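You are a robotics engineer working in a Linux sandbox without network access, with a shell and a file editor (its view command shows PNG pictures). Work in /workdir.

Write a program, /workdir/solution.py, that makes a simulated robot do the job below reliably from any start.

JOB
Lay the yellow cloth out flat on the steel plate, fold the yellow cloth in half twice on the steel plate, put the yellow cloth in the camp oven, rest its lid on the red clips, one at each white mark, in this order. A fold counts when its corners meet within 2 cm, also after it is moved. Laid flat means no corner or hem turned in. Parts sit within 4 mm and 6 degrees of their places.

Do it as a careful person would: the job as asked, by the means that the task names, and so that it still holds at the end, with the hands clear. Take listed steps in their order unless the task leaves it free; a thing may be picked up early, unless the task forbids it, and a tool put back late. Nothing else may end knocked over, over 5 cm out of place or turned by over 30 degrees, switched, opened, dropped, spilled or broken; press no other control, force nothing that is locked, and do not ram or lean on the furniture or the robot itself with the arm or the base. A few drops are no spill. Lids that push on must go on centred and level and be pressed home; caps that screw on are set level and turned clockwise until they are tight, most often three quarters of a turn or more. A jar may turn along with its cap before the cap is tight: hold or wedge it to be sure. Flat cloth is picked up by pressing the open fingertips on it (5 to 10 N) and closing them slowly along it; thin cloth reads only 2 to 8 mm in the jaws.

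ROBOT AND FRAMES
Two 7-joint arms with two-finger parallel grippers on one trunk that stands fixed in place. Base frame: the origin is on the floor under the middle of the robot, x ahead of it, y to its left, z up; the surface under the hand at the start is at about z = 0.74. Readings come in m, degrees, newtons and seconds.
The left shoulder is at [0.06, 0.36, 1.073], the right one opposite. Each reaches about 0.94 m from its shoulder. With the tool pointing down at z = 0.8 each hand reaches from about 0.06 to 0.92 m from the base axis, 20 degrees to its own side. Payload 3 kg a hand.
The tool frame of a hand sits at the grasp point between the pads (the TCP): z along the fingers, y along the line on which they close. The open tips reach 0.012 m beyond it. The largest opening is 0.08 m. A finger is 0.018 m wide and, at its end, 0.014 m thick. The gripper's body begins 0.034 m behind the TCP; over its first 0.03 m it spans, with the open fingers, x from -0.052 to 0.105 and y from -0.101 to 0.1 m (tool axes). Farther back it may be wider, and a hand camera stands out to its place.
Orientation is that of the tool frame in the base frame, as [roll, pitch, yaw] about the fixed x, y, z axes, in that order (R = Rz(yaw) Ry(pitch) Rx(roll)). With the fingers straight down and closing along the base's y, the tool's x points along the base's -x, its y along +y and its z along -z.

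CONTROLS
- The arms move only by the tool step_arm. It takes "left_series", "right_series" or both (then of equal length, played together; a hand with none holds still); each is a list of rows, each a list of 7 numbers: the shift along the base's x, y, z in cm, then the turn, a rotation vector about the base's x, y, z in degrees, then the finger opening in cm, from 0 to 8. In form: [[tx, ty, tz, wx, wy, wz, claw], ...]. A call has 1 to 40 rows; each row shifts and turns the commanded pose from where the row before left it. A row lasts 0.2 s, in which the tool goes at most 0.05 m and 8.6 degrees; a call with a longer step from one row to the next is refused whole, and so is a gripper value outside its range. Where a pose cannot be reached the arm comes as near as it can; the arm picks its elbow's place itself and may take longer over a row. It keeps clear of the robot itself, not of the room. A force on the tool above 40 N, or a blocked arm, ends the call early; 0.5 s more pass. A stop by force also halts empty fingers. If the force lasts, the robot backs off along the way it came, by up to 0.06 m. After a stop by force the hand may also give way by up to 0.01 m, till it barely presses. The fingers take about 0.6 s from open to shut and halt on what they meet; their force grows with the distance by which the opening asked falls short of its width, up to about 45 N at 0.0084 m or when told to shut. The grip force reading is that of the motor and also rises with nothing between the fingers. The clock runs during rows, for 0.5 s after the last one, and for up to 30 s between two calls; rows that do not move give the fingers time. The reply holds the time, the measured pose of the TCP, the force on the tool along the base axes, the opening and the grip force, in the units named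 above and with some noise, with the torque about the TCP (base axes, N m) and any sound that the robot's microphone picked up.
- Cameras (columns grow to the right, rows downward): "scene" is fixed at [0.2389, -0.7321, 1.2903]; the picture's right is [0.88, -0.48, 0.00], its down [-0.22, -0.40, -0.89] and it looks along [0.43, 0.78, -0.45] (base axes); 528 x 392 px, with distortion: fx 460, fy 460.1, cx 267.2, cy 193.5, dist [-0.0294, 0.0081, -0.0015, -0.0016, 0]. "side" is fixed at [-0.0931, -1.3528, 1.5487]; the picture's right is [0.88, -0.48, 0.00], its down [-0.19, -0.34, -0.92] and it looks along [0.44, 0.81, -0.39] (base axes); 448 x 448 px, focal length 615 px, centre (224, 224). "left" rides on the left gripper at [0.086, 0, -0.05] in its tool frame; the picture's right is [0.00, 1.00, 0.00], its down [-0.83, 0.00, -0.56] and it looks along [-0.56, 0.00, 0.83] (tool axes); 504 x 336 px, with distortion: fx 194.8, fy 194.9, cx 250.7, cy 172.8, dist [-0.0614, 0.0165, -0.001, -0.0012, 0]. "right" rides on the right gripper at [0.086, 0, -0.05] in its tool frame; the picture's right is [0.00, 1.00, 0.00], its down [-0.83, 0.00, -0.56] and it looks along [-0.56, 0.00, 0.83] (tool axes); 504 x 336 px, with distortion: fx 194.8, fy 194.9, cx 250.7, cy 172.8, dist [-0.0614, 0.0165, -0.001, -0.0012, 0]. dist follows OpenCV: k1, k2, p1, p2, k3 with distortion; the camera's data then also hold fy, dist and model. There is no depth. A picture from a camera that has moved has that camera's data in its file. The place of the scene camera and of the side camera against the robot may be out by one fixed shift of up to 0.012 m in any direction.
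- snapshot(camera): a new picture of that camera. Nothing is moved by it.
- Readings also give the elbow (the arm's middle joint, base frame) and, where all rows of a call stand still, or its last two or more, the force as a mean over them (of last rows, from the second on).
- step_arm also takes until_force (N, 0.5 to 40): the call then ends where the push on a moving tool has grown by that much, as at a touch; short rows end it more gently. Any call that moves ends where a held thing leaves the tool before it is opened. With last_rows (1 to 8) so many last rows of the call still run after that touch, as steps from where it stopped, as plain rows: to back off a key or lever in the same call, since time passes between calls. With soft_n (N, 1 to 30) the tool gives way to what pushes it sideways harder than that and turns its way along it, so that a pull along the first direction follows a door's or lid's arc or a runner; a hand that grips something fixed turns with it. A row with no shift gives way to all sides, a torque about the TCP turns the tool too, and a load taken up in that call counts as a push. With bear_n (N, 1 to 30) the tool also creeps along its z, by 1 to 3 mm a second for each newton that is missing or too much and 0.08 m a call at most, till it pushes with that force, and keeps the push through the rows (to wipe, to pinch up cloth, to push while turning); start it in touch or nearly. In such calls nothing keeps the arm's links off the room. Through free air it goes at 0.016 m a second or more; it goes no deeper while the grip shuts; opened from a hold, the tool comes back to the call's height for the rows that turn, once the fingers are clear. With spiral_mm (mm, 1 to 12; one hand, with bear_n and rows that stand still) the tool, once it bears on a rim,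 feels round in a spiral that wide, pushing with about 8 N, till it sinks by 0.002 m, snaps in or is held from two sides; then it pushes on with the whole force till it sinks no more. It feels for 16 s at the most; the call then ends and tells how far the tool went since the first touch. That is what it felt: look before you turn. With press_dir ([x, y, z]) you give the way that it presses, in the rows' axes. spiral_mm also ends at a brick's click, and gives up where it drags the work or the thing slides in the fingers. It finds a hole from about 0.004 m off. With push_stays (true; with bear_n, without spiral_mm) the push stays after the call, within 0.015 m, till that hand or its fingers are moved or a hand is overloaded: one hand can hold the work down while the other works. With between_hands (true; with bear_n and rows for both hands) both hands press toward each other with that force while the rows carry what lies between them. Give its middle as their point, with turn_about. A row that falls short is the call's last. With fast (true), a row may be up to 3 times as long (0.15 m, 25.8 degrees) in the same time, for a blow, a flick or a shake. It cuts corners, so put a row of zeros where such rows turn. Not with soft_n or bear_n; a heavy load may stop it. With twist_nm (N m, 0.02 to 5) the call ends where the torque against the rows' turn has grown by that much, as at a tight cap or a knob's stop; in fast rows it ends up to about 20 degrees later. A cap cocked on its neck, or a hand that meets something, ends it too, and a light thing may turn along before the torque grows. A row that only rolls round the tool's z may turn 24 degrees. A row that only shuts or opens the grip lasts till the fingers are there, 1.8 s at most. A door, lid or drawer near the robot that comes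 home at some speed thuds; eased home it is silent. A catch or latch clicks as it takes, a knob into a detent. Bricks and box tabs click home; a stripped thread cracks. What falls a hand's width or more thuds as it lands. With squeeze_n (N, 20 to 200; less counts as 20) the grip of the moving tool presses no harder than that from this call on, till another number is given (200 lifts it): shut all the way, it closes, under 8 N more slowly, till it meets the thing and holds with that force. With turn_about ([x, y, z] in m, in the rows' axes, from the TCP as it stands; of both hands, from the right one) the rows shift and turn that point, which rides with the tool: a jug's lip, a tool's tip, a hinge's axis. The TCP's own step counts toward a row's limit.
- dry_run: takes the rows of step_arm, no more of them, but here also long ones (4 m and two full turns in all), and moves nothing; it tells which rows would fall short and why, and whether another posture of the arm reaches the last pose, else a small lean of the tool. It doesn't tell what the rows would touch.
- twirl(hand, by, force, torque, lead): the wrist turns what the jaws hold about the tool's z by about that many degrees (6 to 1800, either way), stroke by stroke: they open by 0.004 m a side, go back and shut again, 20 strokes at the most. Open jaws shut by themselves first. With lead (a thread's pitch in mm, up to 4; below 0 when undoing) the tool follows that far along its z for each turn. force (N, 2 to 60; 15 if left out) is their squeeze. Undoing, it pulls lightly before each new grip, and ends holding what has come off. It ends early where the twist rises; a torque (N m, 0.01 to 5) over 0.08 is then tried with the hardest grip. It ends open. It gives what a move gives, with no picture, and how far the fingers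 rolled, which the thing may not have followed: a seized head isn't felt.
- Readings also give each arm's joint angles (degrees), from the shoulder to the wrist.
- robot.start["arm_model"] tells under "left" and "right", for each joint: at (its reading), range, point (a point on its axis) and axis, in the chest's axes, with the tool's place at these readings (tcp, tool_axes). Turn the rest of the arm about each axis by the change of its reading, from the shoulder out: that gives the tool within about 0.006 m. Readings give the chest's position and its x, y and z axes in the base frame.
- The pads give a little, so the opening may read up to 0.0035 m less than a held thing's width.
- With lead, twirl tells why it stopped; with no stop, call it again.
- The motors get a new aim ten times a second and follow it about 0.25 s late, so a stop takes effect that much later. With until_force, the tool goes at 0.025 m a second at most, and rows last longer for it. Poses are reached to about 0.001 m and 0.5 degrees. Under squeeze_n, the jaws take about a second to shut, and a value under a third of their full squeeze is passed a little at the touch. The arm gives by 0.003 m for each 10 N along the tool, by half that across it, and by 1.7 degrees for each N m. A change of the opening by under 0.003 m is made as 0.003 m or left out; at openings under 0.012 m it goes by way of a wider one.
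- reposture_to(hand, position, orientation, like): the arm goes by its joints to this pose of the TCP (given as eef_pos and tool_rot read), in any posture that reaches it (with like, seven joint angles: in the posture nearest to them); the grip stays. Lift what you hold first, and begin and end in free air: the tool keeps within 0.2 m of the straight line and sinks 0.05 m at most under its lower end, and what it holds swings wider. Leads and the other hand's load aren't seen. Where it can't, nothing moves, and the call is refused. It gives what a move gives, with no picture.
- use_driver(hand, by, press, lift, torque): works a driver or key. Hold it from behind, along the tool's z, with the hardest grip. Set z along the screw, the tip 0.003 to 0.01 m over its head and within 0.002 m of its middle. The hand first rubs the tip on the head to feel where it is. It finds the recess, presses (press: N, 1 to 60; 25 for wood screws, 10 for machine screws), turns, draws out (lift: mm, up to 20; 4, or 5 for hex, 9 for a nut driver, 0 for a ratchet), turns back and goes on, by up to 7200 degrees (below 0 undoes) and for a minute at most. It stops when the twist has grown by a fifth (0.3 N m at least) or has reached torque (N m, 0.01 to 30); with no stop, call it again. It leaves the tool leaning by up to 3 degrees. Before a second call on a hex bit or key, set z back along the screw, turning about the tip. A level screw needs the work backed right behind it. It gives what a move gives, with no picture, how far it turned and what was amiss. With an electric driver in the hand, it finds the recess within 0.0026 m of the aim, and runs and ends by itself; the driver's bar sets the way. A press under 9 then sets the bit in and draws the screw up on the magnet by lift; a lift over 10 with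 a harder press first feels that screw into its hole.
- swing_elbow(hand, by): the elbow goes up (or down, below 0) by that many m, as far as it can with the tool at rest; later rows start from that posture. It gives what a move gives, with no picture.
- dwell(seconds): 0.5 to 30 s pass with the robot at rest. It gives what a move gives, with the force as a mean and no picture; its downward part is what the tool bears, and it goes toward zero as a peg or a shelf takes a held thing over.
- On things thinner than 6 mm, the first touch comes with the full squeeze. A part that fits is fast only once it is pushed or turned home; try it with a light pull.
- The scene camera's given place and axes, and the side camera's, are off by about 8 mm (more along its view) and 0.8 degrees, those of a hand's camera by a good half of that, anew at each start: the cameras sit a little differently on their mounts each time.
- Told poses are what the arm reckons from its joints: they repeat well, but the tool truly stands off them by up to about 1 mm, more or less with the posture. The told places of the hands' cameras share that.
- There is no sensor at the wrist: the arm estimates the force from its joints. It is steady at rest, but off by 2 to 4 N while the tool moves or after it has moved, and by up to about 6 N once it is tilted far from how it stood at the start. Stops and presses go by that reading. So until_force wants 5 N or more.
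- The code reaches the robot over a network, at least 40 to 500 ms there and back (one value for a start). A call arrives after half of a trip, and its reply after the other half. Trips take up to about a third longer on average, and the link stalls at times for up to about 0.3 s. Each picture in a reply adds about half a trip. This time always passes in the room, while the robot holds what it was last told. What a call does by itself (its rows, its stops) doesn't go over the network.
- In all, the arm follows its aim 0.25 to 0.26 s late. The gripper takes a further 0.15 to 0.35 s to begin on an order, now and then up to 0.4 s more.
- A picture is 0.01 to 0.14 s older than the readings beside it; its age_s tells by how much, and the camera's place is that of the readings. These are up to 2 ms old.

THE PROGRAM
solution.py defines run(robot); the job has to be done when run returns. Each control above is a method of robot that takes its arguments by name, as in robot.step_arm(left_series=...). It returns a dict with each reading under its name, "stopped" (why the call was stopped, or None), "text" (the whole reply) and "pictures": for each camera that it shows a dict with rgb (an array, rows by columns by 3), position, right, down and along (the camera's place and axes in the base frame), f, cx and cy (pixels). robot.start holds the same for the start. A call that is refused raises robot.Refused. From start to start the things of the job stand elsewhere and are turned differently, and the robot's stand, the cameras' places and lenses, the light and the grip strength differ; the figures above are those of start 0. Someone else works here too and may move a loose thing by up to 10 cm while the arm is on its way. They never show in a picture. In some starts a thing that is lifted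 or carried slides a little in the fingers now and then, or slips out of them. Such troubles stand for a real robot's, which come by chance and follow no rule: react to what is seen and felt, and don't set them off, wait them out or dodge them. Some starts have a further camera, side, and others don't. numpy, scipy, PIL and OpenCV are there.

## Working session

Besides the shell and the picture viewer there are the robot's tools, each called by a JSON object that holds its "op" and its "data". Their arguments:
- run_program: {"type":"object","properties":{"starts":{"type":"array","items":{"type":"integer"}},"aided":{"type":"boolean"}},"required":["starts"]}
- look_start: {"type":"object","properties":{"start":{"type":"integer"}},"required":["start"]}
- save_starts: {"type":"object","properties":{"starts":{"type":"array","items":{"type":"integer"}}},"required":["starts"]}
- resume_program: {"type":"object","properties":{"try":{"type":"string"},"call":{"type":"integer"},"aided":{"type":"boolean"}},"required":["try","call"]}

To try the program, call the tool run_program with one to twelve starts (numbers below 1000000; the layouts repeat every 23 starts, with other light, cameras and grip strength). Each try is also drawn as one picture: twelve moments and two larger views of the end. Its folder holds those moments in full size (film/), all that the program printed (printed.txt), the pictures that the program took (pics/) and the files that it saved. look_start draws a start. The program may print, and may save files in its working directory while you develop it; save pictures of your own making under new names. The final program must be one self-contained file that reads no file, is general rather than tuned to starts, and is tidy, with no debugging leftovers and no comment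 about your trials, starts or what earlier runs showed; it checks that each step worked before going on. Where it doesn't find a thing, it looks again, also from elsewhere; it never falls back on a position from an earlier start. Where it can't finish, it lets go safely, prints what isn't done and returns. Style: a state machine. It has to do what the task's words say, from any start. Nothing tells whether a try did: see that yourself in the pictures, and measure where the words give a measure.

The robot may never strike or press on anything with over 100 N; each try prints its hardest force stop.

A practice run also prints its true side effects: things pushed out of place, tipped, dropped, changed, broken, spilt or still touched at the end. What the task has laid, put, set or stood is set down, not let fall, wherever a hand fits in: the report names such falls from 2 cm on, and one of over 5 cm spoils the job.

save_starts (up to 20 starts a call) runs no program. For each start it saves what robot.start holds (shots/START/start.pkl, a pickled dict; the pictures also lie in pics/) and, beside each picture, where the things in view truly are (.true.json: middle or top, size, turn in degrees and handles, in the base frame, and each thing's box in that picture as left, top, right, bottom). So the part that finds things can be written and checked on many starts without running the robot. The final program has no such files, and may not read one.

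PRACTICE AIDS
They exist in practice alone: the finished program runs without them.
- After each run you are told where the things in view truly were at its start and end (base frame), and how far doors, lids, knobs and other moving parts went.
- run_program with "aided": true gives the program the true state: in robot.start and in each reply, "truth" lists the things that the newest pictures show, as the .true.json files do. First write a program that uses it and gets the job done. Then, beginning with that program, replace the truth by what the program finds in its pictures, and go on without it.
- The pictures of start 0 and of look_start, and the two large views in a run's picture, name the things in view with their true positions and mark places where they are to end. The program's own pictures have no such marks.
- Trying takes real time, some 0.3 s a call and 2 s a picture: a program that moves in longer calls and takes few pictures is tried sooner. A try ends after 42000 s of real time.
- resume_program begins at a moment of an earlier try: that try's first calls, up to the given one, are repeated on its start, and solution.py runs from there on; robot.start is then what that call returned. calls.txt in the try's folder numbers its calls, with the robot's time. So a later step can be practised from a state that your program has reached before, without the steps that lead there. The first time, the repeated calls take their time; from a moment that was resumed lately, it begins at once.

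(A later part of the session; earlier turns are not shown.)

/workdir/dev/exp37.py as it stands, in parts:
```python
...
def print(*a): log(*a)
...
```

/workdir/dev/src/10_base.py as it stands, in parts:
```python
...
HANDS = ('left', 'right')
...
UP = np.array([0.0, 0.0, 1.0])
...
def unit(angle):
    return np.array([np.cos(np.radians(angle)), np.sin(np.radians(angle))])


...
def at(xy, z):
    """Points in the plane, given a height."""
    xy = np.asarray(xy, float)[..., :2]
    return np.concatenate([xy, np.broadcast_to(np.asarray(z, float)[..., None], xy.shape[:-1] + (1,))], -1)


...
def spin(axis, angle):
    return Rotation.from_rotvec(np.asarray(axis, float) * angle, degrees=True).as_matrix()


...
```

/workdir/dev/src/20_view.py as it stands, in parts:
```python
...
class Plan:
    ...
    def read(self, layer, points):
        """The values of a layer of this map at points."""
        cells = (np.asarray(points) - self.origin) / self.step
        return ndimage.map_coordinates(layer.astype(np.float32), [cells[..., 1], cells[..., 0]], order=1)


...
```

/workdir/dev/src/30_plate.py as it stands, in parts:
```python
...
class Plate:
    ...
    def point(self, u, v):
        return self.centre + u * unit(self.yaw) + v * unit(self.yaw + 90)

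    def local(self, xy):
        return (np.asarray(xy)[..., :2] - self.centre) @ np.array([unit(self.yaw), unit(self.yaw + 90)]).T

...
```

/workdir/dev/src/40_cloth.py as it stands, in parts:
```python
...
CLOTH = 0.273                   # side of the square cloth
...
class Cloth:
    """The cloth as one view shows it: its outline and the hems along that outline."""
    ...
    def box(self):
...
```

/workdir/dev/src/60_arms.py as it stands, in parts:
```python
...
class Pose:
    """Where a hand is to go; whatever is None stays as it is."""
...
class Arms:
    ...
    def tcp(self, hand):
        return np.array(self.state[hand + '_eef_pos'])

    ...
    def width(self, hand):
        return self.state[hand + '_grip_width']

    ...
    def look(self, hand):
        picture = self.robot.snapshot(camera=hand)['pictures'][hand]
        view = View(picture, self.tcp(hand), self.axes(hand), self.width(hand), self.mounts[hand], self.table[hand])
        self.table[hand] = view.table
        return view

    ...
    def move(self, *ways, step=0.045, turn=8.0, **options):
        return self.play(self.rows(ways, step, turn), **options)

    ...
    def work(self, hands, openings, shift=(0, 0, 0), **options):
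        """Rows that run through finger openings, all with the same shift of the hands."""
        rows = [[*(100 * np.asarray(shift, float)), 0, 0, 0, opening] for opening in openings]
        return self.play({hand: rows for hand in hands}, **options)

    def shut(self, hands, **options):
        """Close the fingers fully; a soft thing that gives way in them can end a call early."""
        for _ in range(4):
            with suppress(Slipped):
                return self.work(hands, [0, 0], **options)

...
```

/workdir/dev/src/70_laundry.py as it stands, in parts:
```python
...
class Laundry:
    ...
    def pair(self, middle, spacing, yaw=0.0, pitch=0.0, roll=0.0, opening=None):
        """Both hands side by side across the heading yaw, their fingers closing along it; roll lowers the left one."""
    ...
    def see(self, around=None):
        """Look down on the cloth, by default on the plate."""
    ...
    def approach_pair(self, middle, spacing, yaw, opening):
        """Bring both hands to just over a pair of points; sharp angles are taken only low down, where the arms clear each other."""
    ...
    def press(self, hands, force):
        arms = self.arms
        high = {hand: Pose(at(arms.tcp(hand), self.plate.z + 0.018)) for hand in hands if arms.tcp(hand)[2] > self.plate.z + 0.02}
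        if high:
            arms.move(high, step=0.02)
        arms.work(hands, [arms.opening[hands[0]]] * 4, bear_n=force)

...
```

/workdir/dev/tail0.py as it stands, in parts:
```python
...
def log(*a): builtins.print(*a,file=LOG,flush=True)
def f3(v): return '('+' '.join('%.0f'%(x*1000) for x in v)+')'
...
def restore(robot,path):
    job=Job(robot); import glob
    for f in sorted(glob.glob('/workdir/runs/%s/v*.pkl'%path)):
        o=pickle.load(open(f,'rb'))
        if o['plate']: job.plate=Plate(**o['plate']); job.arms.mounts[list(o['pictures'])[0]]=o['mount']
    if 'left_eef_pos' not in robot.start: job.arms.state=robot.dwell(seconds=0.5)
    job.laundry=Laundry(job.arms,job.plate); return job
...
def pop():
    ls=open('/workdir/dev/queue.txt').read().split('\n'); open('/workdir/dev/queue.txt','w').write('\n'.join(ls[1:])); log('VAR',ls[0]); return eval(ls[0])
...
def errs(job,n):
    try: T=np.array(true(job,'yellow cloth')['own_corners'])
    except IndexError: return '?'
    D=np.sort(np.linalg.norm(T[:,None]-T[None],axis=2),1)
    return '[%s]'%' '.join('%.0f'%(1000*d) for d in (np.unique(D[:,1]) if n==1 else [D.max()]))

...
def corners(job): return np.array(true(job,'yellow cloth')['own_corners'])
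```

```bash
cd /workdir/dev; cat lib.py; cat > /tmp/f2.py <<'E'
import sys,glob,re,numpy as np
np.set_printoptions(precision=0,suppress=True,linewidth=220,sign=' ')
def C(l):
    m=re.findall(r'\((-?\d+) (-?\d+) (-?\d+)\)',l); return np.array(m,float) if len(m)==4 else None
def s(P): return ' '.join('(%3.0f %3.0f %2.0f)'%tuple(p) for p in P)
for d in sorted(glob.glob('/workdir/runs/%s_start*'%sys.argv[1]),key=lambda s:int(s.split('start')[1])):
    L=open(d+'/log.txt').read().split('\n'); last=None; order=None; stage=0
    for i,l in enumerate(L):
        if l.startswith('look') and C(l) is not None:
            last=C(l)
            if stage==1 and 'inspect' in l:
                Q=last[order]; a=Q[0]+Q[1]-Q[2]-Q[3]; yaw=np.arctan2(a[1],a[0])-np.pi/2; R=np.array([[np.cos(yaw),-np.sin(yaw),0],[np.sin(yaw),np.cos(yaw),0],[0,0,1]])
                print(d.split('start')[1],l.split()[1],v1,w,'strip L',s([(Q[0]-Q[1])@R]),'R',s([(Q[3]-Q[2])@R]),'yaw %.0f'%np.degrees(yaw), re.sub(r'.*size=array','',L[i+1])[:22]); stage=0
            if stage==2 and 'inspect' in l:
                Q=last[order]; print('      ',l.split()[1],v2,w,'hang',s(H-H.mean(0)),' laid',s(La-La.mean(0)),'\n'+' '*66+'end ',s(Q-Q.mean(0)),'=%.0f'%np.linalg.norm(Q[:,None]-Q[None],axis=2).max()); stage=0
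        if l.startswith('FOLD1'):
            c=last.mean(0); order=[int(np.argmax((last-c)[:,:2]@a)) for a in ((-1,1),(1,1),(1,-1),(-1,-1))]; stage=1; v1='a'+l.split()[1]
        if l.startswith('FOLD2'): stage=2; v2='b'+l.split()[1]; H=La=np.zeros((4,3))
        if l.startswith('STEP pinch'): w=l.split()[2]
        if l.startswith('STEP hang') and C(l) is not None: H=C(l)[order]
        if l.startswith('STEP laid') and C(l) is not None: La=C(l)[order]
E
python3 /tmp/f2.py 097; ls -la --time-style=full-iso ../runs/097_start11 | head -8; ls -la --time-style=full-iso ../runs/097_start22 | tail -3
```

```text
import glob, pickle, json, sys
exec(''.join(open(f).read() for f in sorted(glob.glob('/workdir/dev/src/*.py'))))
def LOGRIM(*a): pass
def oldview(path, mount=np.zeros(6)):
    o=pickle.load(open(path,'rb')); h,c=list(o['pictures'].items())[0]; s=o['state']
    v=View(c,np.array(s[h+'_eef_pos']),Rotation.from_euler('xyz',s[h+'_tool_rot'],degrees=True).as_matrix(),s[h+'_grip_width'],mount,np.array([0.1,0,4.5]))
    v.rgb=c['rgb']; v.truth=o.get('truth',[]); v.hand=h; v.tcp=np.array(s[h+'_eef_pos']); v.R=Rotation.from_euler('xyz',s[h+'_tool_rot'],degrees=True).as_matrix(); return v
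def rgbplan(v,plan):
    px=v.project(at(plan.xy,plan.z)).astype('f4'); return cv2.remap(v.rgb[:,:,::-1],px,None,cv2.INTER_CUBIC)
def tile(ims,cols,path='/tmp/c.png'):
    h=max(i.shape[0] for i in ims); w=max(i.shape[1] for i in ims); out=[]
    for i in ims:
        o=np.zeros((h,w,3),np.uint8); o[:i.shape[0],:i.shape[1]]=i; out.append(o)
    while len(out)%cols: out.append(out[0]*0)
    cv2.imwrite(path,np.vstack([np.hstack(out[i:i+cols]) for i in range(0,len(out),cols)]))

def draw_cloth(v,c,label=''):
    im=rgbplan(v,c.plan).copy(); P=lambda p:tuple(np.round((np.asarray(p)[:2]-c.plan.origin)/c.plan.step).astype(int).tolist())
    for p in c.outline[::2]: im[P(p)[1],P(p)[0]]=(255,255,0)
    H=c.hems(1 if 'heap' in label else 2)
    for h in H:
        cv2.line(im,P(h.start),P(h.end),(0,0,255) if h.shade>0 else (255,0,255),2)
        if h.leg_at_start: cv2.circle(im,P(h.start),5,(0,255,0),2)
    for t in getattr(v,'truth',[]):
        if t['name']=='yellow cloth':
            for p in t['own_corners']: cv2.circle(im,P(p),3,(255,0,0),-1)
    im=np.ascontiguousarray(im.transpose(1,0,2)[::-1,::-1])
    cv2.putText(im,'%s %.2f %s'%(label,c.area/CLOTH**2,'' if c.whole else 'cut'),(4,14),0,0.5,(0,255,255))
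    cv2.putText(im,' '.join('%.0f'%(h.span*1000) for h in H),(4,32),0,0.5,(0,255,255))
    return im

def newview(path):
    o=pickle.load(open(path,'rb')); v=oldview(path,o['mount']); v.tag=o['tag']; v.plate=Plate(**o['plate']) if o['plate'] else None; return v
_dc=draw_cloth
def draw_cloth(v,c,label=''):
    im=_dc(v,c,label); n=im.shape[0]-1
    g=max(c.hem_grips(),key=lambda g:g.worth-0.0004*abs(wrap(g.yaw)),default=None)
    if g and 'heap' not in label:
        for p,o in zip(g.points,g.corners):
            q=(p-c.plan.origin)/c.plan.step; cv2.drawMarker(im,(int(n-q[1]),int(n-q[0])),(0,160,0) if o else (0,0,0),cv2.MARKER_TILTED_CROSS,12,3)
    return im
11 21 a1 2.1/2.6 strip L ( -6  -0  2) R ( -1  -3  5) yaw -0   312.9 l(620 125 880)
       23 b2 3.1/6.5 hang (-17 -12  6) ( -9  -6  6) (-15  16 -20) ( 42   2  8)  laid ( -2  -9  1) (  4  -8 -0) (-16  12 -0) ( 13   5 -0) 
                                                                  end  (  2 -11  1) (  8 -11 -0) (-20  15 -0) ( 11   7 -0) =38
11 37 a0 2.1/1.8 strip L (-16  -8  3) R (  3  -6  0) yaw -4 ([0.13727653, 0.280203
       38 b0 5.2/4.9 hang (-14  -6  8) ( -2  18 -12) ( -2  -6  1) ( 18  -6  4)  laid (  0 -12  2) (-12  18 -1) (  2  -2  0) ( 10  -4 -1) 
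                                                                  end  (  2 -10  2) (-10  19  0) ( -0  -2 -1) ( 10  -7 -2) =33
12 26 a0 2.0/2.0 strip L ( -6  -2  2) R ( -5  -2  2) yaw 1 ([0.1378602 , 0.277343
       27 b0 4.4/3.6 hang ( -5  -6  6) ( -2   2 -10) (  3  12 -6) (  3  -8  8)  laid ( -3  -4  2) (-14   6 -1) ( -0   8 -1) ( 18 -10 -1) 
                                                                  end  ( -2  -0  2) (-11   2  0) ( -2   8 -1) ( 14  -9 -1) =27
12 41 a1 2.4/2.8 strip L ( -8 -12  3) R (  6  -6 -1) yaw -0 ([0.1357357 , 0.279093
       42 b1 4.8/5.6 hang (-10  -7  6) (-12   6 -14) (  8   2  4) ( 14  -0  4)  laid ( -4  -1  3) (-20  12 -2) ( 12  -5  0) ( 11  -6 -2) 
                                                                  end  ( -1  -1  5) (-18  11 -2) ( 10  -4 -0) (  9  -5 -2) =32
13 20 a1 2.3/2.3 strip L ( -4  -0  2) R ( -4  -1  2) yaw -0   281.2 l(620 125 881)
       22 b0 2.9/4.6 hang ( -6   2  0) ( -2  -0 -2) ( -0   2 -2) (  8  -2  2)  laid ( -7  -0  2) ( -4  -2 -1) (  3   5 -1) (  9  -2 -1) 
                                                                  end  ( -3  -3  3) ( -4  -4 -1) (  1   6 -1) (  7   0 -1) =12
13 43 a0 2.0/2.0 strip L ( -6  -3  1) R ( -3  -4  3) yaw -0   851.2 l(621 124 881)
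       45 b1 3.2/6.1 hang (-18  10  5) (  2  -2 -5) (  3  -5  0) ( 14  -4  0)  laid (-10   4  2) (  0  -0  0) (  5  -2  0) (  5  -2 -2) 
                                                                  end  ( -8   2  3) (  2  -2  1) (  3   0 -1) (  3  -1 -2) =12
14 27 a0 2.3/1.9 strip L ( -5   2  2) R ( -2   3  2) yaw 1   464.9 l(620 126 881)
       29 b1 6.0/5.7 hang (-11   0 -2) ( -1   6 -4) ( -2  -4 -2) ( 15  -2  8)  laid ( -9   2  1) ( -6   4  0) ( -0  -1 -1) ( 16  -5 -1) 
                                                                  end  (  0  -6  3) (  2  -4  1) ( -8   6 -2) (  6   2 -2) =16
14 47 a1 2.5/2.7 strip L ( -2  -3  0) R ( -7   3 12) yaw 2   1024.5 l(619 126 880
       49 b2 1.9/3.5 hang (  0   0  0) (  0   0  0) (  0   0  0) (  0   0  0)  laid (  0   0  0) (  0   0  0) (  0   0  0) (  0   0  0) 
                                                                  end  ( -1  26  4) ( -1  19 -2) ( 10  -7  1) ( -9 -38 -2) =65
15 40 a1 2.3/2.7 strip L ( 17  14 -3) R (  0  17 20) yaw 0 ([0.13504006, 0.279999
16 19 a0 2.0/2.0 strip L ( -3   0  2) R ( -3   0 10) yaw 0 ([0.13782414, 0.278088
       20 b2 3.9/3.9 hang (-17  -1  8) ( -2   2 -10) ( -0   3 -8) ( 20  -5 11)  laid (  2  -0  3) ( -9   4 -0) ( -7   4 -1) ( 13  -6 -1) 
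                                                                  end  (  2  -0  3) ( -9   4 -0) ( -7   4 -1) ( 13  -6 -1) =24
16 38 a1 10.5/3.9 strip L (-12 -12 10) R ( -4  -2 22) yaw 4 ([0.13850597, 0.280646
       39 b0 4.3/3.9 hang (-21 -11 12) ( -3  12 -12) ( -0  15 -8) ( 25 -15  8)  laid (  5 -10  5) ( -7  12  1) ( -4  15 -1) (  7 -18 -5) 
                                                                  end  (  4  -9  4) ( -7  12  2) ( -4  15 -0) (  6 -18 -6) =35
17 22 a1 2.2/2.2 strip L ( -1  12  1) R (-29  13 -1) yaw -2   398.9 l(621 124 884)
       26 b2 2.9/9.4 hang (-22 -23  4) (-10  23 -12) ( 32  28 -6) ( -1 -28 14)  laid (  4 -33 -0) (-18  23 -0) (-10  49 -0) ( 22 -38  1) 
                                                                  end  (  4 -32  0) (-17  22  0) ( -9  48  0) ( 21 -38  0) =92
17 44 a0 2.2/2.2 strip L ( -2  -3  3) R (-11  -2  0) yaw 3 ([0.13833633, 0.277388
       45 b0 6.1/6.5 hang (-24  -2 11) (  2 -10 -4) (  8   9 -4) ( 14   2 -3)  laid ( -7  -1  4) (  1  -8 -2) (  2  10 -0) (  5  -1 -2) 
                                                                  end  ( -6  -1  4) (  0  -8 -2) (  2  10 -0) (  4  -0 -2) =18
17 57 a1 2.9/4.3 strip L ( -6  -0  5) R (-15  11  0) yaw -1 ([0.13230392, 0.274659
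       58 b1 6.8/4.0 hang (-13  -8  5) ( -0  -0 -0) (  6  14 -12) (  8  -6  8)  laid ( -5 -10  2) ( -2   4  1) ( -5  18 -2) ( 13 -12 -2) 
                                                                  end  ( -5  -9  4) ( -2   3  1) ( -5  18 -2) ( 13 -13 -2) =36
18 22 a0 1.9/1.9 strip L ( -5  -0  9) R ( -9  -3  0) yaw -0   313.6 l(620 126 882)
       24 b0 3.1/5.3 hang (-20  -0  4) (  6  -4  1) (  6   4 -4) (  8  -0 -1)  laid ( -2  -1 13) ( -2  -3 -4) ( -1   6 -4) (  6  -3 -5) 
                                                                  end  ( -2  -1 14) ( -2  -3 -4) ( -2   6 -4) (  6  -3 -6) =20
18 50 a1 3.4/4.3 strip L (  1   2  9) R (-15  16  1) yaw -2   1075.0 l(619 126 882
       52 b1 6.2/3.7 hang (-18   1 10) ( -8   3 -6) ( 14   7 -10) ( 11 -10  6)  laid (  0  -1  9) (-12  10  0) ( -3   6 -5) ( 15 -16 -5) 
                                                                  end  (  2  -2  9) (-12  10  0) ( -4   8 -5) ( 14 -15 -5) =36
19 28 a1 3.2/2.4 strip L ( -3  -2  1) R ( -2   1  3) yaw 1 ([0.13556355, 0.276544
       29 b0 6.2/5.0 hang (-20  -6  6) (  0  18 -6) (  4  -2 -8) ( 14 -10  8)  laid (  2 -10 -0) (-11  10  2) ( -4   4 -0) ( 12  -4 -0) 
                                                                  end  (  4 -10 -1) (-10  12  2) ( -4   4 -1) ( 10  -6 -1) =26
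19 45 a0 2.2/2.1 strip L (-21  -5 -1) R (  0  -7  3) yaw -4 ([0.13654325, 0.277990
       46 b1 3.2/7.5 hang (-10  -9  2) (  3  15 -1) ( -1  -3 -1) (  7  -2  1)  laid ( -5 -12 -1) ( -6  12  2) (  4   1  0) (  7  -1 -1) 
                                                                  end  (  2 -15 -1) ( -8  13  2) (  2   2  1) (  4   0 -1) =30
19 58 a1 2.9/5.0 strip L ( -3  -5  7) R (-12   5  5) yaw -1 ([0.12811446, 0.275043
       59 b2 5.0/12.3 hang (-17   4  5) (  2  12 -17) ( -3  -4 -1) ( 19 -12 12)  laid ( -3   6  9) (-18  12 -5) (  7  -8  0) ( 15 -10 -4) 
                                                                  end  (  0   6  9) (-16  10 -5) (  4  -6 -1) ( 12 -10 -4) =34
20 43 a0 2.2/2.2 strip L ( -8   3  1) R ( -6  -0  2) yaw -2   630.8 l(619 124 882)
       45 b1 3.2/5.8 hang (-10   2 -1) ( -3   4 -2) ( -4  -2 -0) ( 18  -4  4)  laid ( -7  -2  1) ( -3   6  0) ( -1   1  0) ( 11  -5 -1) 
                                                                  end  ( -5  -2  2) ( -4   6  0) ( -1   0 -0) ( 11  -4 -2) =18
20 64 a1 2.2/2.2 strip L ( -2  -3  1) R ( -3   1  6) yaw 0   1243.8 l(618 125 881
       66 b2 3.2/5.4 hang (-14  -1  1) ( -1   5 -5) (  5  -1  0) (  9  -4  4)  laid ( -6   2  2) ( -6   4 -1) (  2  -0 -1) (  8  -4 -1) 
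                                                                  end  ( -2   0  3) ( -5   2 -1) (  0   0 -1) (  6  -3 -1) =12
21 23 a1 2.7/2.3 strip L ( -2   2  7) R ( -9  -1  0) yaw 1   380.4 l(619 126 885)
       25 b1 4.3/5.5 hang (-14  -7  5) ( -2  -8 -1) (  8  12 -6) (  8   3  2)  laid ( -1  -8  6) ( -3  -8 -2) ( -4  14 -2) (  9   1 -2) 
                                                                  end  ( -1  -8  6) ( -3  -7 -2) ( -4  14 -2) (  9   1 -2) =24
21 33 a0 2.3/2.0 strip L (  1  -2  2) R ( -9   4  3) yaw 1   653.7 l(620 125 885)
       35 b2 6.6/4.3 hang ( -8   0  8) ( -4   1 -10) ( -0   6 -8) ( 12  -7 10)  laid (  3  -1  4) ( -9   1 -0) ( -8   6 -2) ( 13  -5 -2) 
                                                                  end  (  4  -1  4) (-10   1 -0) ( -8   6 -2) ( 14  -5 -2) =24
22 31 a0 2.2/2.5 strip L ( -4  -0  2) R (  0   0  2) yaw -0   545.4 l(620 125 883)
       33 b2 3.6/4.5 hang (-11  -6  3) ( -2   2  0) (  3  -0 -2) ( 11   4 -1)  laid ( -6  -1  2) ( -2   0  1) (  3  -1 -0) (  6   1 -2) 
                                                                  end  ( -6   0  2) ( -3   0  1) (  2  -1 -0) (  6   1 -2) =13
total 28376
drwxr-xr-x   4 agent agent    4096 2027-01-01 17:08:10.826851129 +0000 .
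drwxr-xr-x 207 agent agent   12288 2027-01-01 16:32:16.998760284 +0000 ..
-rw-r--r--   1 agent agent   15936 1970-01-01 00:00:00.000000000 +0000 calls.txt
drwxr-xr-x   2 agent agent    4096 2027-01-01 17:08:10.754851126 +0000 film
-rw-r--r--   1 agent agent 1493447 1970-01-01 00:00:00.000000000 +0000 film.png
-rw-r--r--   1 agent agent   62267 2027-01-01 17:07:43.075464928 +0000 log.txt
drwxr-xr-x   2 agent agent    4096 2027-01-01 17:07:12.074560195 +0000 pics
-rw-r--r--   1 agent agent  514176 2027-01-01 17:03:18.949655241 +0000 v051.pkl
-rw-r--r--   1 agent agent  514178 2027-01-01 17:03:52.420627581 +0000 v052.pkl
-rw-r--r--   1 agent agent  514177 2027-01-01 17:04:59.778929879 +0000 v053.pkl
```

```bash
cd /workdir/dev; cat exp35.py; cat mk.sh; for s in 11 12 13 14 16 18 19 20 21 22; do t=$(grep -B3 -m1 FOLD2 ../runs/097_start$s/log.txt | grep '^look' | awk '{print $5}'); echo "$s $t: $(grep snapshot ../runs/097_start$s/calls.txt | awk -v t=$t '{l=$0; gsub(/[^0-9. ]/," ",l); split(l,a," "); if (a[2]+0>=t-0.01 && !d) {print $0; d=1}}')"; done; head -5 ../runs/097_start11/calls.txt; grep -A22 -m1 FOLD2 ../runs/097_start12/log.txt | cut -c1-200
```

```text
def run(robot):
    V=pop(); job=restore(robot,V['run']); L=job.laundry; P=job.plate; arms=job.arms
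    def rep(t,yaw,snap=False):
        if snap: arms.truth=robot.snapshot(camera='scene')['truth']
        Q=1000*corners(job)[order]; print(t,errs(job,2),*np.round((Q-Q.mean(0))@spin(UP,yaw)).astype(int))
    try:
        TAG[0]='strip'; box=Cloth(job.arms.look('left'),P.point(-0.02,0.04),0.28,P).box(); S=corners(job)
        z=np.argsort(S[:,1]); R,Lf=z[:2],z[2:]; order=[Lf[np.argmax(S[Lf,2])],Lf[np.argmin(S[Lf,2])],R[np.argmin(S[R,2])],R[np.argmax(S[R,2])]]
        ahead=unit(box.yaw); spacing=V.get('sp',0.112); middle = box.centre + (box.size[0] / 2 - V.get('edge',0.007) - spacing / 2) * ahead+V.get('bias',0)*unit(box.yaw+90)
        L.outward=True; L.approach_pair(middle, spacing, box.yaw - 90, V['op']); TAG[0]='arch'
        if V.get('steps'):
            L.press(HANDS,V['F']); arms.look('right')
            for k in range(3):
                with suppress(Slipped): arms.work(HANDS,arms.opening['left']-np.array([0.5,1.0]),bear_n=V['F'])
                arms.look('right')
        L.pinch(HANDS,force=V['F']); arms.look('right')
        w = '%.1f/%.1f' % tuple(1000 * arms.width(hand) for hand in HANDS)
        goal,yaw,across=P.point(-0.105,0.055),P.yaw-3,box.yaw-90
        def way(ahead,height,pitch=0,op=None): return L.pair(at(goal+ahead*unit(yaw),P.z+height),spacing,yaw,pitch,opening=op)
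        arms.move(L.pair(at(middle,P.z+0.11),spacing,across),L.pair(at(middle,P.z+0.145),spacing,max(across,-65)),step=0.02)
        edge=(P.brink-P.local(goal)[0])/np.cos(np.radians(yaw-P.yaw))
        arms.move(way(0,0.17),way(edge-0.055,0.165),way(edge-0.055,0.06),step=0.025); rep('hang',yaw,True)
        arms.move(way(edge+0.03,0.05),step=0.02)
        for s in V['way']:
            arms.move(way(s[0]/1000,s[1]/1000,*s[2:]),{'left':Pose()},step=0.012); (s is V['way'][-1] or len(s)>3) and arms.look('right'); rep(str(s),yaw,True)
        TAG[0]='stack'; b=L.see().box(); log(b); rep(w+f3(b.size),b.yaw)
    except Exception: log(traceback.format_exc()); print('EXC')
#!/bin/bash
cd /workdir/dev; cat src/*.py "$@" > ../solution.py; python3 -m py_compile ../solution.py && rm -rf ../__pycache__
11 317.6: 187 317.7 s snapshot
12 449.3: 264 449.4 s snapshot
13 285.8: 164 285.9 s snapshot
14 470.3: 254 470.5 s snapshot
16 316.4: 153 316.8 s snapshot
18 319.0: 178 319.2 s snapshot
19 468.8: 237 469.1 s snapshot
20 636.8: 391 636.9 s snapshot
21 385.9: 209 386.1 s snapshot
22 550.1: 330 550.3 s snapshot
1 1.4 s step_arm
2 2.8 s step_arm
3 2.9 s snapshot
4 5.0 s step_arm
5 5.1 s snapshot
FOLD2 0 {'mode': 'P', 'op': 6, 'F': 10, 'push': 0.028}
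  451.0 l(659 108 1015) q-18/-33/18 y-179 w60.0 F(-0 -2 -0) r(613 -267 989) q-20/16/43 y-90 w60.0 F(-1 1 -0)  
  457.9 l(645 275 960) q20/4/60 y-135 w60.0 F(-1 0 0) r(645 -66 960) q-3/17/26 y45 w60.0 F(-1 1 0)  
  461.9 l(712 124 850) q42/-32/71 y-180 w60.0 F(0 1 -0) r(600 123 850) q-27/8/29 y1 w60.0 F(-2 0 0)  
  463.1 l(712 124 786) q39/-34/66 y-179 w60.0 F(0 -1 0) r(600 122 786) q-25/11/23 y1 w60.0 F(-2 -0 0)  
  464.1 l(712 124 759) q38/-34/65 y-179 w60.0 F(-0 -0 -0) r(600 123 759) q-24/12/21 y1 w60.0 F(-2 1 0)  
  465.5 l(712 124 755) q38/-34/64 y-179 w60.0 F(-3 0 10) r(603 124 757) q-24/12/22 y1 w60.0 F(-4 0 8) {'bear_n': 10} 
  473.8 l(712 124 755) q38/-34/64 y-179 w4.4 F(-1 1 10) r(604 124 757) q-24/12/22 y1 w3.6 F(-2 1 9) {'bear_n': 10} 
  474.8 l(712 124 755) q38/-34/64 y-179 w4.4 F(-1 1 10) r(604 124 757) q-24/12/22 y1 w3.6 F(-2 1 9) {'bear_n': 10} 
STEP pinch 4.4/3.6
  479.6 l(663 195 905) q37/-6/42 y-93 w4.4 F(-1 -4 -0) r(656 83 906) q15/11/39 y87 w3.6 F(-1 4 -0)  
STEP hang (659 82 764)(664 91 768)(664 72 782)(656 73 780) 0.07 0.917
  482.8 l(493 204 801) q36/-5/14 y-93 w4.4 F(-1 -3 1) r(488 92 800) q19/16/12 y87 w3.6 F(-0 3 -1)  
  486.0 l(702 193 766) q24/-13/26 y-94 w4.4 F(-1 -2 1) r(696 80 766) q11/9/28 y88 w3.6 F(-2 2 2)  
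STEP laid (579 78 741)(593 80 741)(611 62 741)(590 68 744) 0.23 0.777
  501.9 l(702 194 766) q24/-13/26 y-93 w30.4 F(-2 -1 1) r(696 80 765) q11/9/28 y88 w29.6 F(-2 0 0)  
  503.6 l(729 191 790) q25/-12/31 y-94 w30.4 F(0 0 -1) r(723 80 790) q11/8/34 y88 w29.6 F(-2 -0 -1)  
  504.6 l(729 192 840) q27/-11/35 y-94 w30.4 F(-1 -0 -2) r(723 81 840) q11/8/37 y88 w29.6 F(-2 0 -1)  
  507.2 l(729 192 882) q29/-9/39 y-94 w30.4 F(0 1 -2) r(563 -275 991) q15/30/42 y88 w29.6 F(-2 0 -1)  
  508.4 l(729 192 979) q32/-5/49 y-94 w79.6 F(1 1 -1)  
  511.6 l(619 125 1015) q-20/-42/16 y-179 w79.6 F(-0 -1 1)  
  512.6 l(620 125 1015) q-20/-41/16 y-179 w79.6 F(0 0 1)  
look 27 inspect left 512.6 (585 74 742)(594 80 741)(610 63 741)(594 72 744) 0.27 0.766
```

```bash
cd /workdir/dev; cat > exp38.py <<'E'
CALL={11:186,12:263,13:163,14:253,16:152,18:177,19:236,20:390,21:208,22:329}
def run(robot):
    V=pop(); job=restore(robot,'097_start%d'%V['s']); L=job.laundry; P=job.plate; arms=job.arms
    def truth():
        arms.truth=robot.snapshot(camera='scene')['truth']; return 1000*corners(job)[order]
    def rep(t):
        d=(truth()-S0)[:,:2]@unit(box.yaw+90)*(-1,-1,1,1); res.append(t+'[%.0f %.0f %.0f %.0f]'%tuple(d))
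    def rel(t,yaw,Q):
        res.append(t+errs(job,2)+''.join('(%.0f %.0f %.0f)'%tuple(q) for q in (Q-Q.mean(0))@spin(UP,yaw)))
    res=[]
    try:
        TAG[0]='strip'; box=Cloth(job.arms.look('left'),P.point(-0.02,0.04),0.28,P).box(); S=corners(job)
        z=np.argsort(S[:,1]); R,Lf=z[:2],z[2:]; order=[Lf[np.argmax(S[Lf,2])],Lf[np.argmin(S[Lf,2])],R[np.argmin(S[R,2])],R[np.argmax(S[R,2])]]
        S0=1000*S[order]
        ahead=unit(box.yaw); spacing=V.get('sp',0.112); middle = box.centre + (box.size[0] / 2 - V.get('edge',0.007) - spacing / 2) * ahead
        L.outward=True; L.approach_pair(middle, spacing, box.yaw - 90, V['op']); TAG[0]='arch'
        for st in V['prog']:
            k=st[0]
            if k=='p': L.press(HANDS,st[1])
            if k=='c':
                to,F=st[1:3]; r=st[3] if len(st)>3 else 0.5
                for _ in range(4):
                    w=100*max(arms.width(h) for h in HANDS); ops=[*np.arange(w+np.sign(to-w)*r,max(to,0.2),np.sign(to-w)*r),to]
                    with suppress(Slipped):
                        arms.work(HANDS,ops,**({'bear_n':F} if F else {})); break
                if to==0: arms.shut(HANDS,**({'bear_n':F} if F else {}))
                rep('c%g'%to)
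            if k=='u': arms.move({h:Pose(arms.tcp(h)+st[1]*UP,None,st[2]) for h in HANDS},step=0.005)
            if k=='l': arms.look('right')
        res.append('w%.1f/%.1f' % tuple(1000 * arms.width(hand) for hand in HANDS))
        goal,yaw,across=P.point(-0.105,0.055),P.yaw-3,box.yaw-90
        def way(ahead,height,pitch=0,op=None): return L.pair(at(goal+ahead*unit(yaw),P.z+height),spacing,yaw,pitch,opening=op)
        arms.move(L.pair(at(middle,P.z+0.11),spacing,across),L.pair(at(middle,P.z+0.145),spacing,max(across,-65)),step=0.02)
        edge=(P.brink-P.local(goal)[0])/np.cos(np.radians(yaw-P.yaw))
        arms.move(way(0,0.17),way(edge-0.055,0.165),way(edge-0.055,0.06),step=0.025)
        crease=CLOTH/4-V.get('loop',0.03); push=V.get('push',0.028)
        arms.move(way(edge + 0.03, 0.05), way(crease - 0.022, 0.04, 5), way(crease, 0.026, 5), step=0.02)
        arms.work(HANDS, [1, 2, 3, 3])
        arms.move(way(crease + push, 0.028, 5), way(crease + push, 0.05, 5), step=0.012)
        TAG[0]='stack'; b=L.see().box(); log(b); rel('end'+f3(b.size),b.yaw,1000*corners(job)[order])
    except Exception: log(traceback.format_exc()); res.append('EXC')
    print(*res); log('OUT',V,*res)
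E
./mk.sh tail0.py exp38.py; cat > queue.txt <<'E'
dict(s=12,op=6,prog=[('p',10),('c',5,10),('c',4,10),('l',),('c',2,10),('l',),('c',0,10)])
dict(s=12,op=8,loop=0.04,prog=[('p',10),('c',7,10),('c',6,10),('l',),('c',4,10),('l',),('c',0,10)])
dict(s=12,op=4,loop=0.02,prog=[('p',22),('c',3,22),('l',),('c',2,22),('l',),('c',0,22)])
dict(s=12,op=6.6,prog=[('p',10),('c',2,10),('l',),('c',6.6,10),('l',),('c',4,10),('c',0,10)])
E
```

```text
(no output)
```

{"op": "resume_program", "data": {"try": "097_start12", "call": 263, "aided": true}}

```text
start 12: the program ran to its end; ended at 521 s after 32 calls; force stops 0; side effects: none; picture: runs/098_start12/film.png
truly, at the start (base frame, m): yellow cloth middle [0.676, 0.537, 0.759], its own corners [[0.672, 0.545, 0.741], [0.682, 0.451, 0.746], [0.697, 0.455, 0.763], [0.602, 0.611, 0.741]], 29% lying open; steel plate top [0.765, 0.085, 0.74], turned -90.0 degrees; oven top [0.817, -0.255, 0.766], turned -98.0 degrees; camp oven middle [0.817, -0.255, 0.786], turned -98.0 degrees; rim clip middle [0.587, -0.128, 0.76], turned -86.0 degrees; rim clip middle [0.591, -0.182, 0.76], turned -86.0 degrees; rim clip middle [0.595, -0.236, 0.76], turned -86.0 degrees; rim clip middle [0.599, -0.289, 0.76], turned -86.0 degrees; rim clip middle [0.603, -0.343, 0.76], turned -86.0 degrees; camp oven lid middle [0.934, 0.462, 0.766], turned -73.0 degrees; clip board middle [0.595, -0.236, 0.752], turned -86.0 degrees
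truly, at the end (base frame, m): yellow cloth middle [0.659, 0.136, 0.745], its own corners [[0.574, 0.085, 0.742], [0.583, 0.093, 0.741], [0.597, 0.074, 0.741], [0.586, 0.076, 0.744]], 27% lying open; steel plate top [0.765, 0.085, 0.74], turned -90.0 degrees; oven top [0.817, -0.255, 0.766], turned -98.0 degrees; camp oven middle [0.817, -0.255, 0.786], turned -98.0 degrees; rim clip middle [0.587, -0.128, 0.76], turned -86.0 degrees; rim clip middle [0.591, -0.182, 0.76], turned -86.0 degrees; rim clip middle [0.595, -0.236, 0.76], turned -86.0 degrees; rim clip middle [0.599, -0.289, 0.76], turned -86.0 degrees; rim clip middle [0.603, -0.343, 0.76], turned -86.0 degrees; camp oven lid middle [0.934, 0.462, 0.766], turned -73.0 degrees; clip board middle [0.595, -0.236, 0.752], turned -86.0 degrees
c5[4 4 5 6] c4[8 8 11 12] c2[18 19 20 21] c0[26 19 23 28] w5.2/4.4 end(149 139)[26](2 -6 2)(-11 1 0)(-4 11 -1)(13 -6 -1)
```

{"op": "resume_program", "data": {"try": "097_start12", "call": 263, "aided": true}}

```text
start 12: the program ran to its end; ended at 511 s after 32 calls; force stops 0; side effects: none; picture: runs/099_start12/film.png
truly, at the start (base frame, m): yellow cloth middle [0.676, 0.537, 0.759], its own corners [[0.672, 0.545, 0.741], [0.682, 0.451, 0.746], [0.697, 0.455, 0.763], [0.602, 0.611, 0.741]], 29% lying open; steel plate top [0.765, 0.085, 0.74], turned -90.0 degrees; oven top [0.817, -0.255, 0.766], turned -98.0 degrees; camp oven middle [0.817, -0.255, 0.786], turned -98.0 degrees; rim clip middle [0.587, -0.128, 0.76], turned -86.0 degrees; rim clip middle [0.591, -0.182, 0.76], turned -86.0 degrees; rim clip middle [0.595, -0.236, 0.76], turned -86.0 degrees; rim clip middle [0.599, -0.289, 0.76], turned -86.0 degrees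; rim clip middle [0.603, -0.343, 0.76], turned -86.0 degrees; camp oven lid middle [0.934, 0.462, 0.766], turned -73.0 degrees; clip board middle [0.595, -0.236, 0.752], turned -86.0 degrees
truly, at the end (base frame, m): yellow cloth middle [0.651, 0.132, 0.745], its own corners [[0.578, 0.072, 0.743], [0.583, 0.074, 0.741], [0.588, 0.071, 0.741], [0.577, 0.073, 0.745]], 26% lying open; steel plate top [0.765, 0.085, 0.74], turned -90.0 degrees; oven top [0.817, -0.255, 0.766], turned -98.0 degrees; camp oven middle [0.817, -0.255, 0.786], turned -98.0 degrees; rim clip middle [0.587, -0.128, 0.76], turned -86.0 degrees; rim clip middle [0.591, -0.182, 0.76], turned -86.0 degrees; rim clip middle [0.595, -0.236, 0.76], turned -86.0 degrees; rim clip middle [0.599, -0.289, 0.76], turned -86.0 degrees; rim clip middle [0.603, -0.343, 0.76], turned -86.0 degrees; camp oven lid middle [0.934, 0.462, 0.766], turned -73.0 degrees; clip board middle [0.595, -0.236, 0.752], turned -86.0 degrees
c7[4 4 6 7] c6[9 9 11 11] c4[19 19 21 21] c0[28 29 34 35] w3.2/4.8 end(140 139)[12](-5 0 2)(-3 -1 0)(1 2 -2)(7 -1 -2)
```

{"op": "resume_program", "data": {"try": "097_start12", "call": 263, "aided": true}}

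```text
start 12: the program ran to its end; ended at 501 s after 30 calls; force stops 0; side effects: none; picture: runs/100_start12/film.png
truly, at the start (base frame, m): yellow cloth middle [0.676, 0.537, 0.759], its own corners [[0.672, 0.545, 0.741], [0.682, 0.451, 0.746], [0.697, 0.455, 0.763], [0.602, 0.611, 0.741]], 29% lying open; steel plate top [0.765, 0.085, 0.74], turned -90.0 degrees; oven top [0.817, -0.255, 0.766], turned -98.0 degrees; camp oven middle [0.817, -0.255, 0.786], turned -98.0 degrees; rim clip middle [0.587, -0.128, 0.76], turned -86.0 degrees; rim clip middle [0.591, -0.182, 0.76], turned -86.0 degrees; rim clip middle [0.595, -0.236, 0.76], turned -86.0 degrees; rim clip middle [0.599, -0.289, 0.76], turned -86.0 degrees; rim clip middle [0.603, -0.343, 0.76], turned -86.0 degrees; camp oven lid middle [0.934, 0.462, 0.766], turned -73.0 degrees; clip board middle [0.595, -0.236, 0.752], turned -86.0 degrees
truly, at the end (base frame, m): yellow cloth middle [0.654, 0.131, 0.744], its own corners [[0.578, 0.073, 0.743], [0.584, 0.075, 0.741], [0.592, 0.069, 0.741], [0.581, 0.072, 0.745]], 26% lying open; steel plate top [0.765, 0.085, 0.74], turned -90.0 degrees; oven top [0.817, -0.255, 0.766], turned -98.0 degrees; camp oven middle [0.817, -0.255, 0.786], turned -98.0 degrees; rim clip middle [0.587, -0.128, 0.76], turned -86.0 degrees; rim clip middle [0.591, -0.182, 0.76], turned -86.0 degrees; rim clip middle [0.595, -0.236, 0.76], turned -86.0 degrees; rim clip middle [0.599, -0.289, 0.76], turned -86.0 degrees; rim clip middle [0.603, -0.343, 0.76], turned -86.0 degrees; camp oven lid middle [0.934, 0.462, 0.766], turned -73.0 degrees; clip board middle [0.595, -0.236, 0.752], turned -86.0 degrees
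c3[5 5 6 7] c2[9 10 12 13] c0[16 17 21 21] w5.2/4.0 end(143 139)[15](-3 -1 2)(-6 0 0)(-0 3 -2)(9 -2 -2)
```

{"op": "resume_program", "data": {"try": "097_start12", "call": 263, "aided": true}}

```text
start 12: the program ran to its end; ended at 518 s after 32 calls; force stops 0; side effects: none; picture: runs/101_start12/film.png
truly, at the start (base frame, m): yellow cloth middle [0.676, 0.537, 0.759], its own corners [[0.672, 0.545, 0.741], [0.682, 0.451, 0.746], [0.697, 0.455, 0.763], [0.602, 0.611, 0.741]], 29% lying open; steel plate top [0.765, 0.085, 0.74], turned -90.0 degrees; oven top [0.817, -0.255, 0.766], turned -98.0 degrees; camp oven middle [0.817, -0.255, 0.786], turned -98.0 degrees; rim clip middle [0.587, -0.128, 0.76], turned -86.0 degrees; rim clip middle [0.591, -0.182, 0.76], turned -86.0 degrees; rim clip middle [0.595, -0.236, 0.76], turned -86.0 degrees; rim clip middle [0.599, -0.289, 0.76], turned -86.0 degrees; rim clip middle [0.603, -0.343, 0.76], turned -86.0 degrees; camp oven lid middle [0.934, 0.462, 0.766], turned -73.0 degrees; clip board middle [0.595, -0.236, 0.752], turned -86.0 degrees
truly, at the end (base frame, m): yellow cloth middle [0.659, 0.136, 0.745], its own corners [[0.576, 0.08, 0.741], [0.584, 0.092, 0.741], [0.599, 0.073, 0.741], [0.586, 0.072, 0.742]], 28% lying open; steel plate top [0.765, 0.085, 0.74], turned -90.0 degrees; oven top [0.817, -0.255, 0.766], turned -98.0 degrees; camp oven middle [0.817, -0.255, 0.786], turned -98.0 degrees; rim clip middle [0.587, -0.128, 0.76], turned -86.0 degrees; rim clip middle [0.591, -0.182, 0.76], turned -86.0 degrees; rim clip middle [0.595, -0.236, 0.76], turned -86.0 degrees; rim clip middle [0.599, -0.289, 0.76], turned -86.0 degrees; rim clip middle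 [0.603, -0.343, 0.76], turned -86.0 degrees; camp oven lid middle [0.934, 0.462, 0.766], turned -73.0 degrees; clip board middle [0.595, -0.236, 0.752], turned -86.0 degrees
c2[23 21 23 24] c6.6[0 -2 3 3] c4[13 11 13 14] c0[29 20 23 32] w8.4/4.0 end(147 140)[24](1 -7 1)(-10 -0 -0)(-4 12 -0)(13 -5 -0)
```

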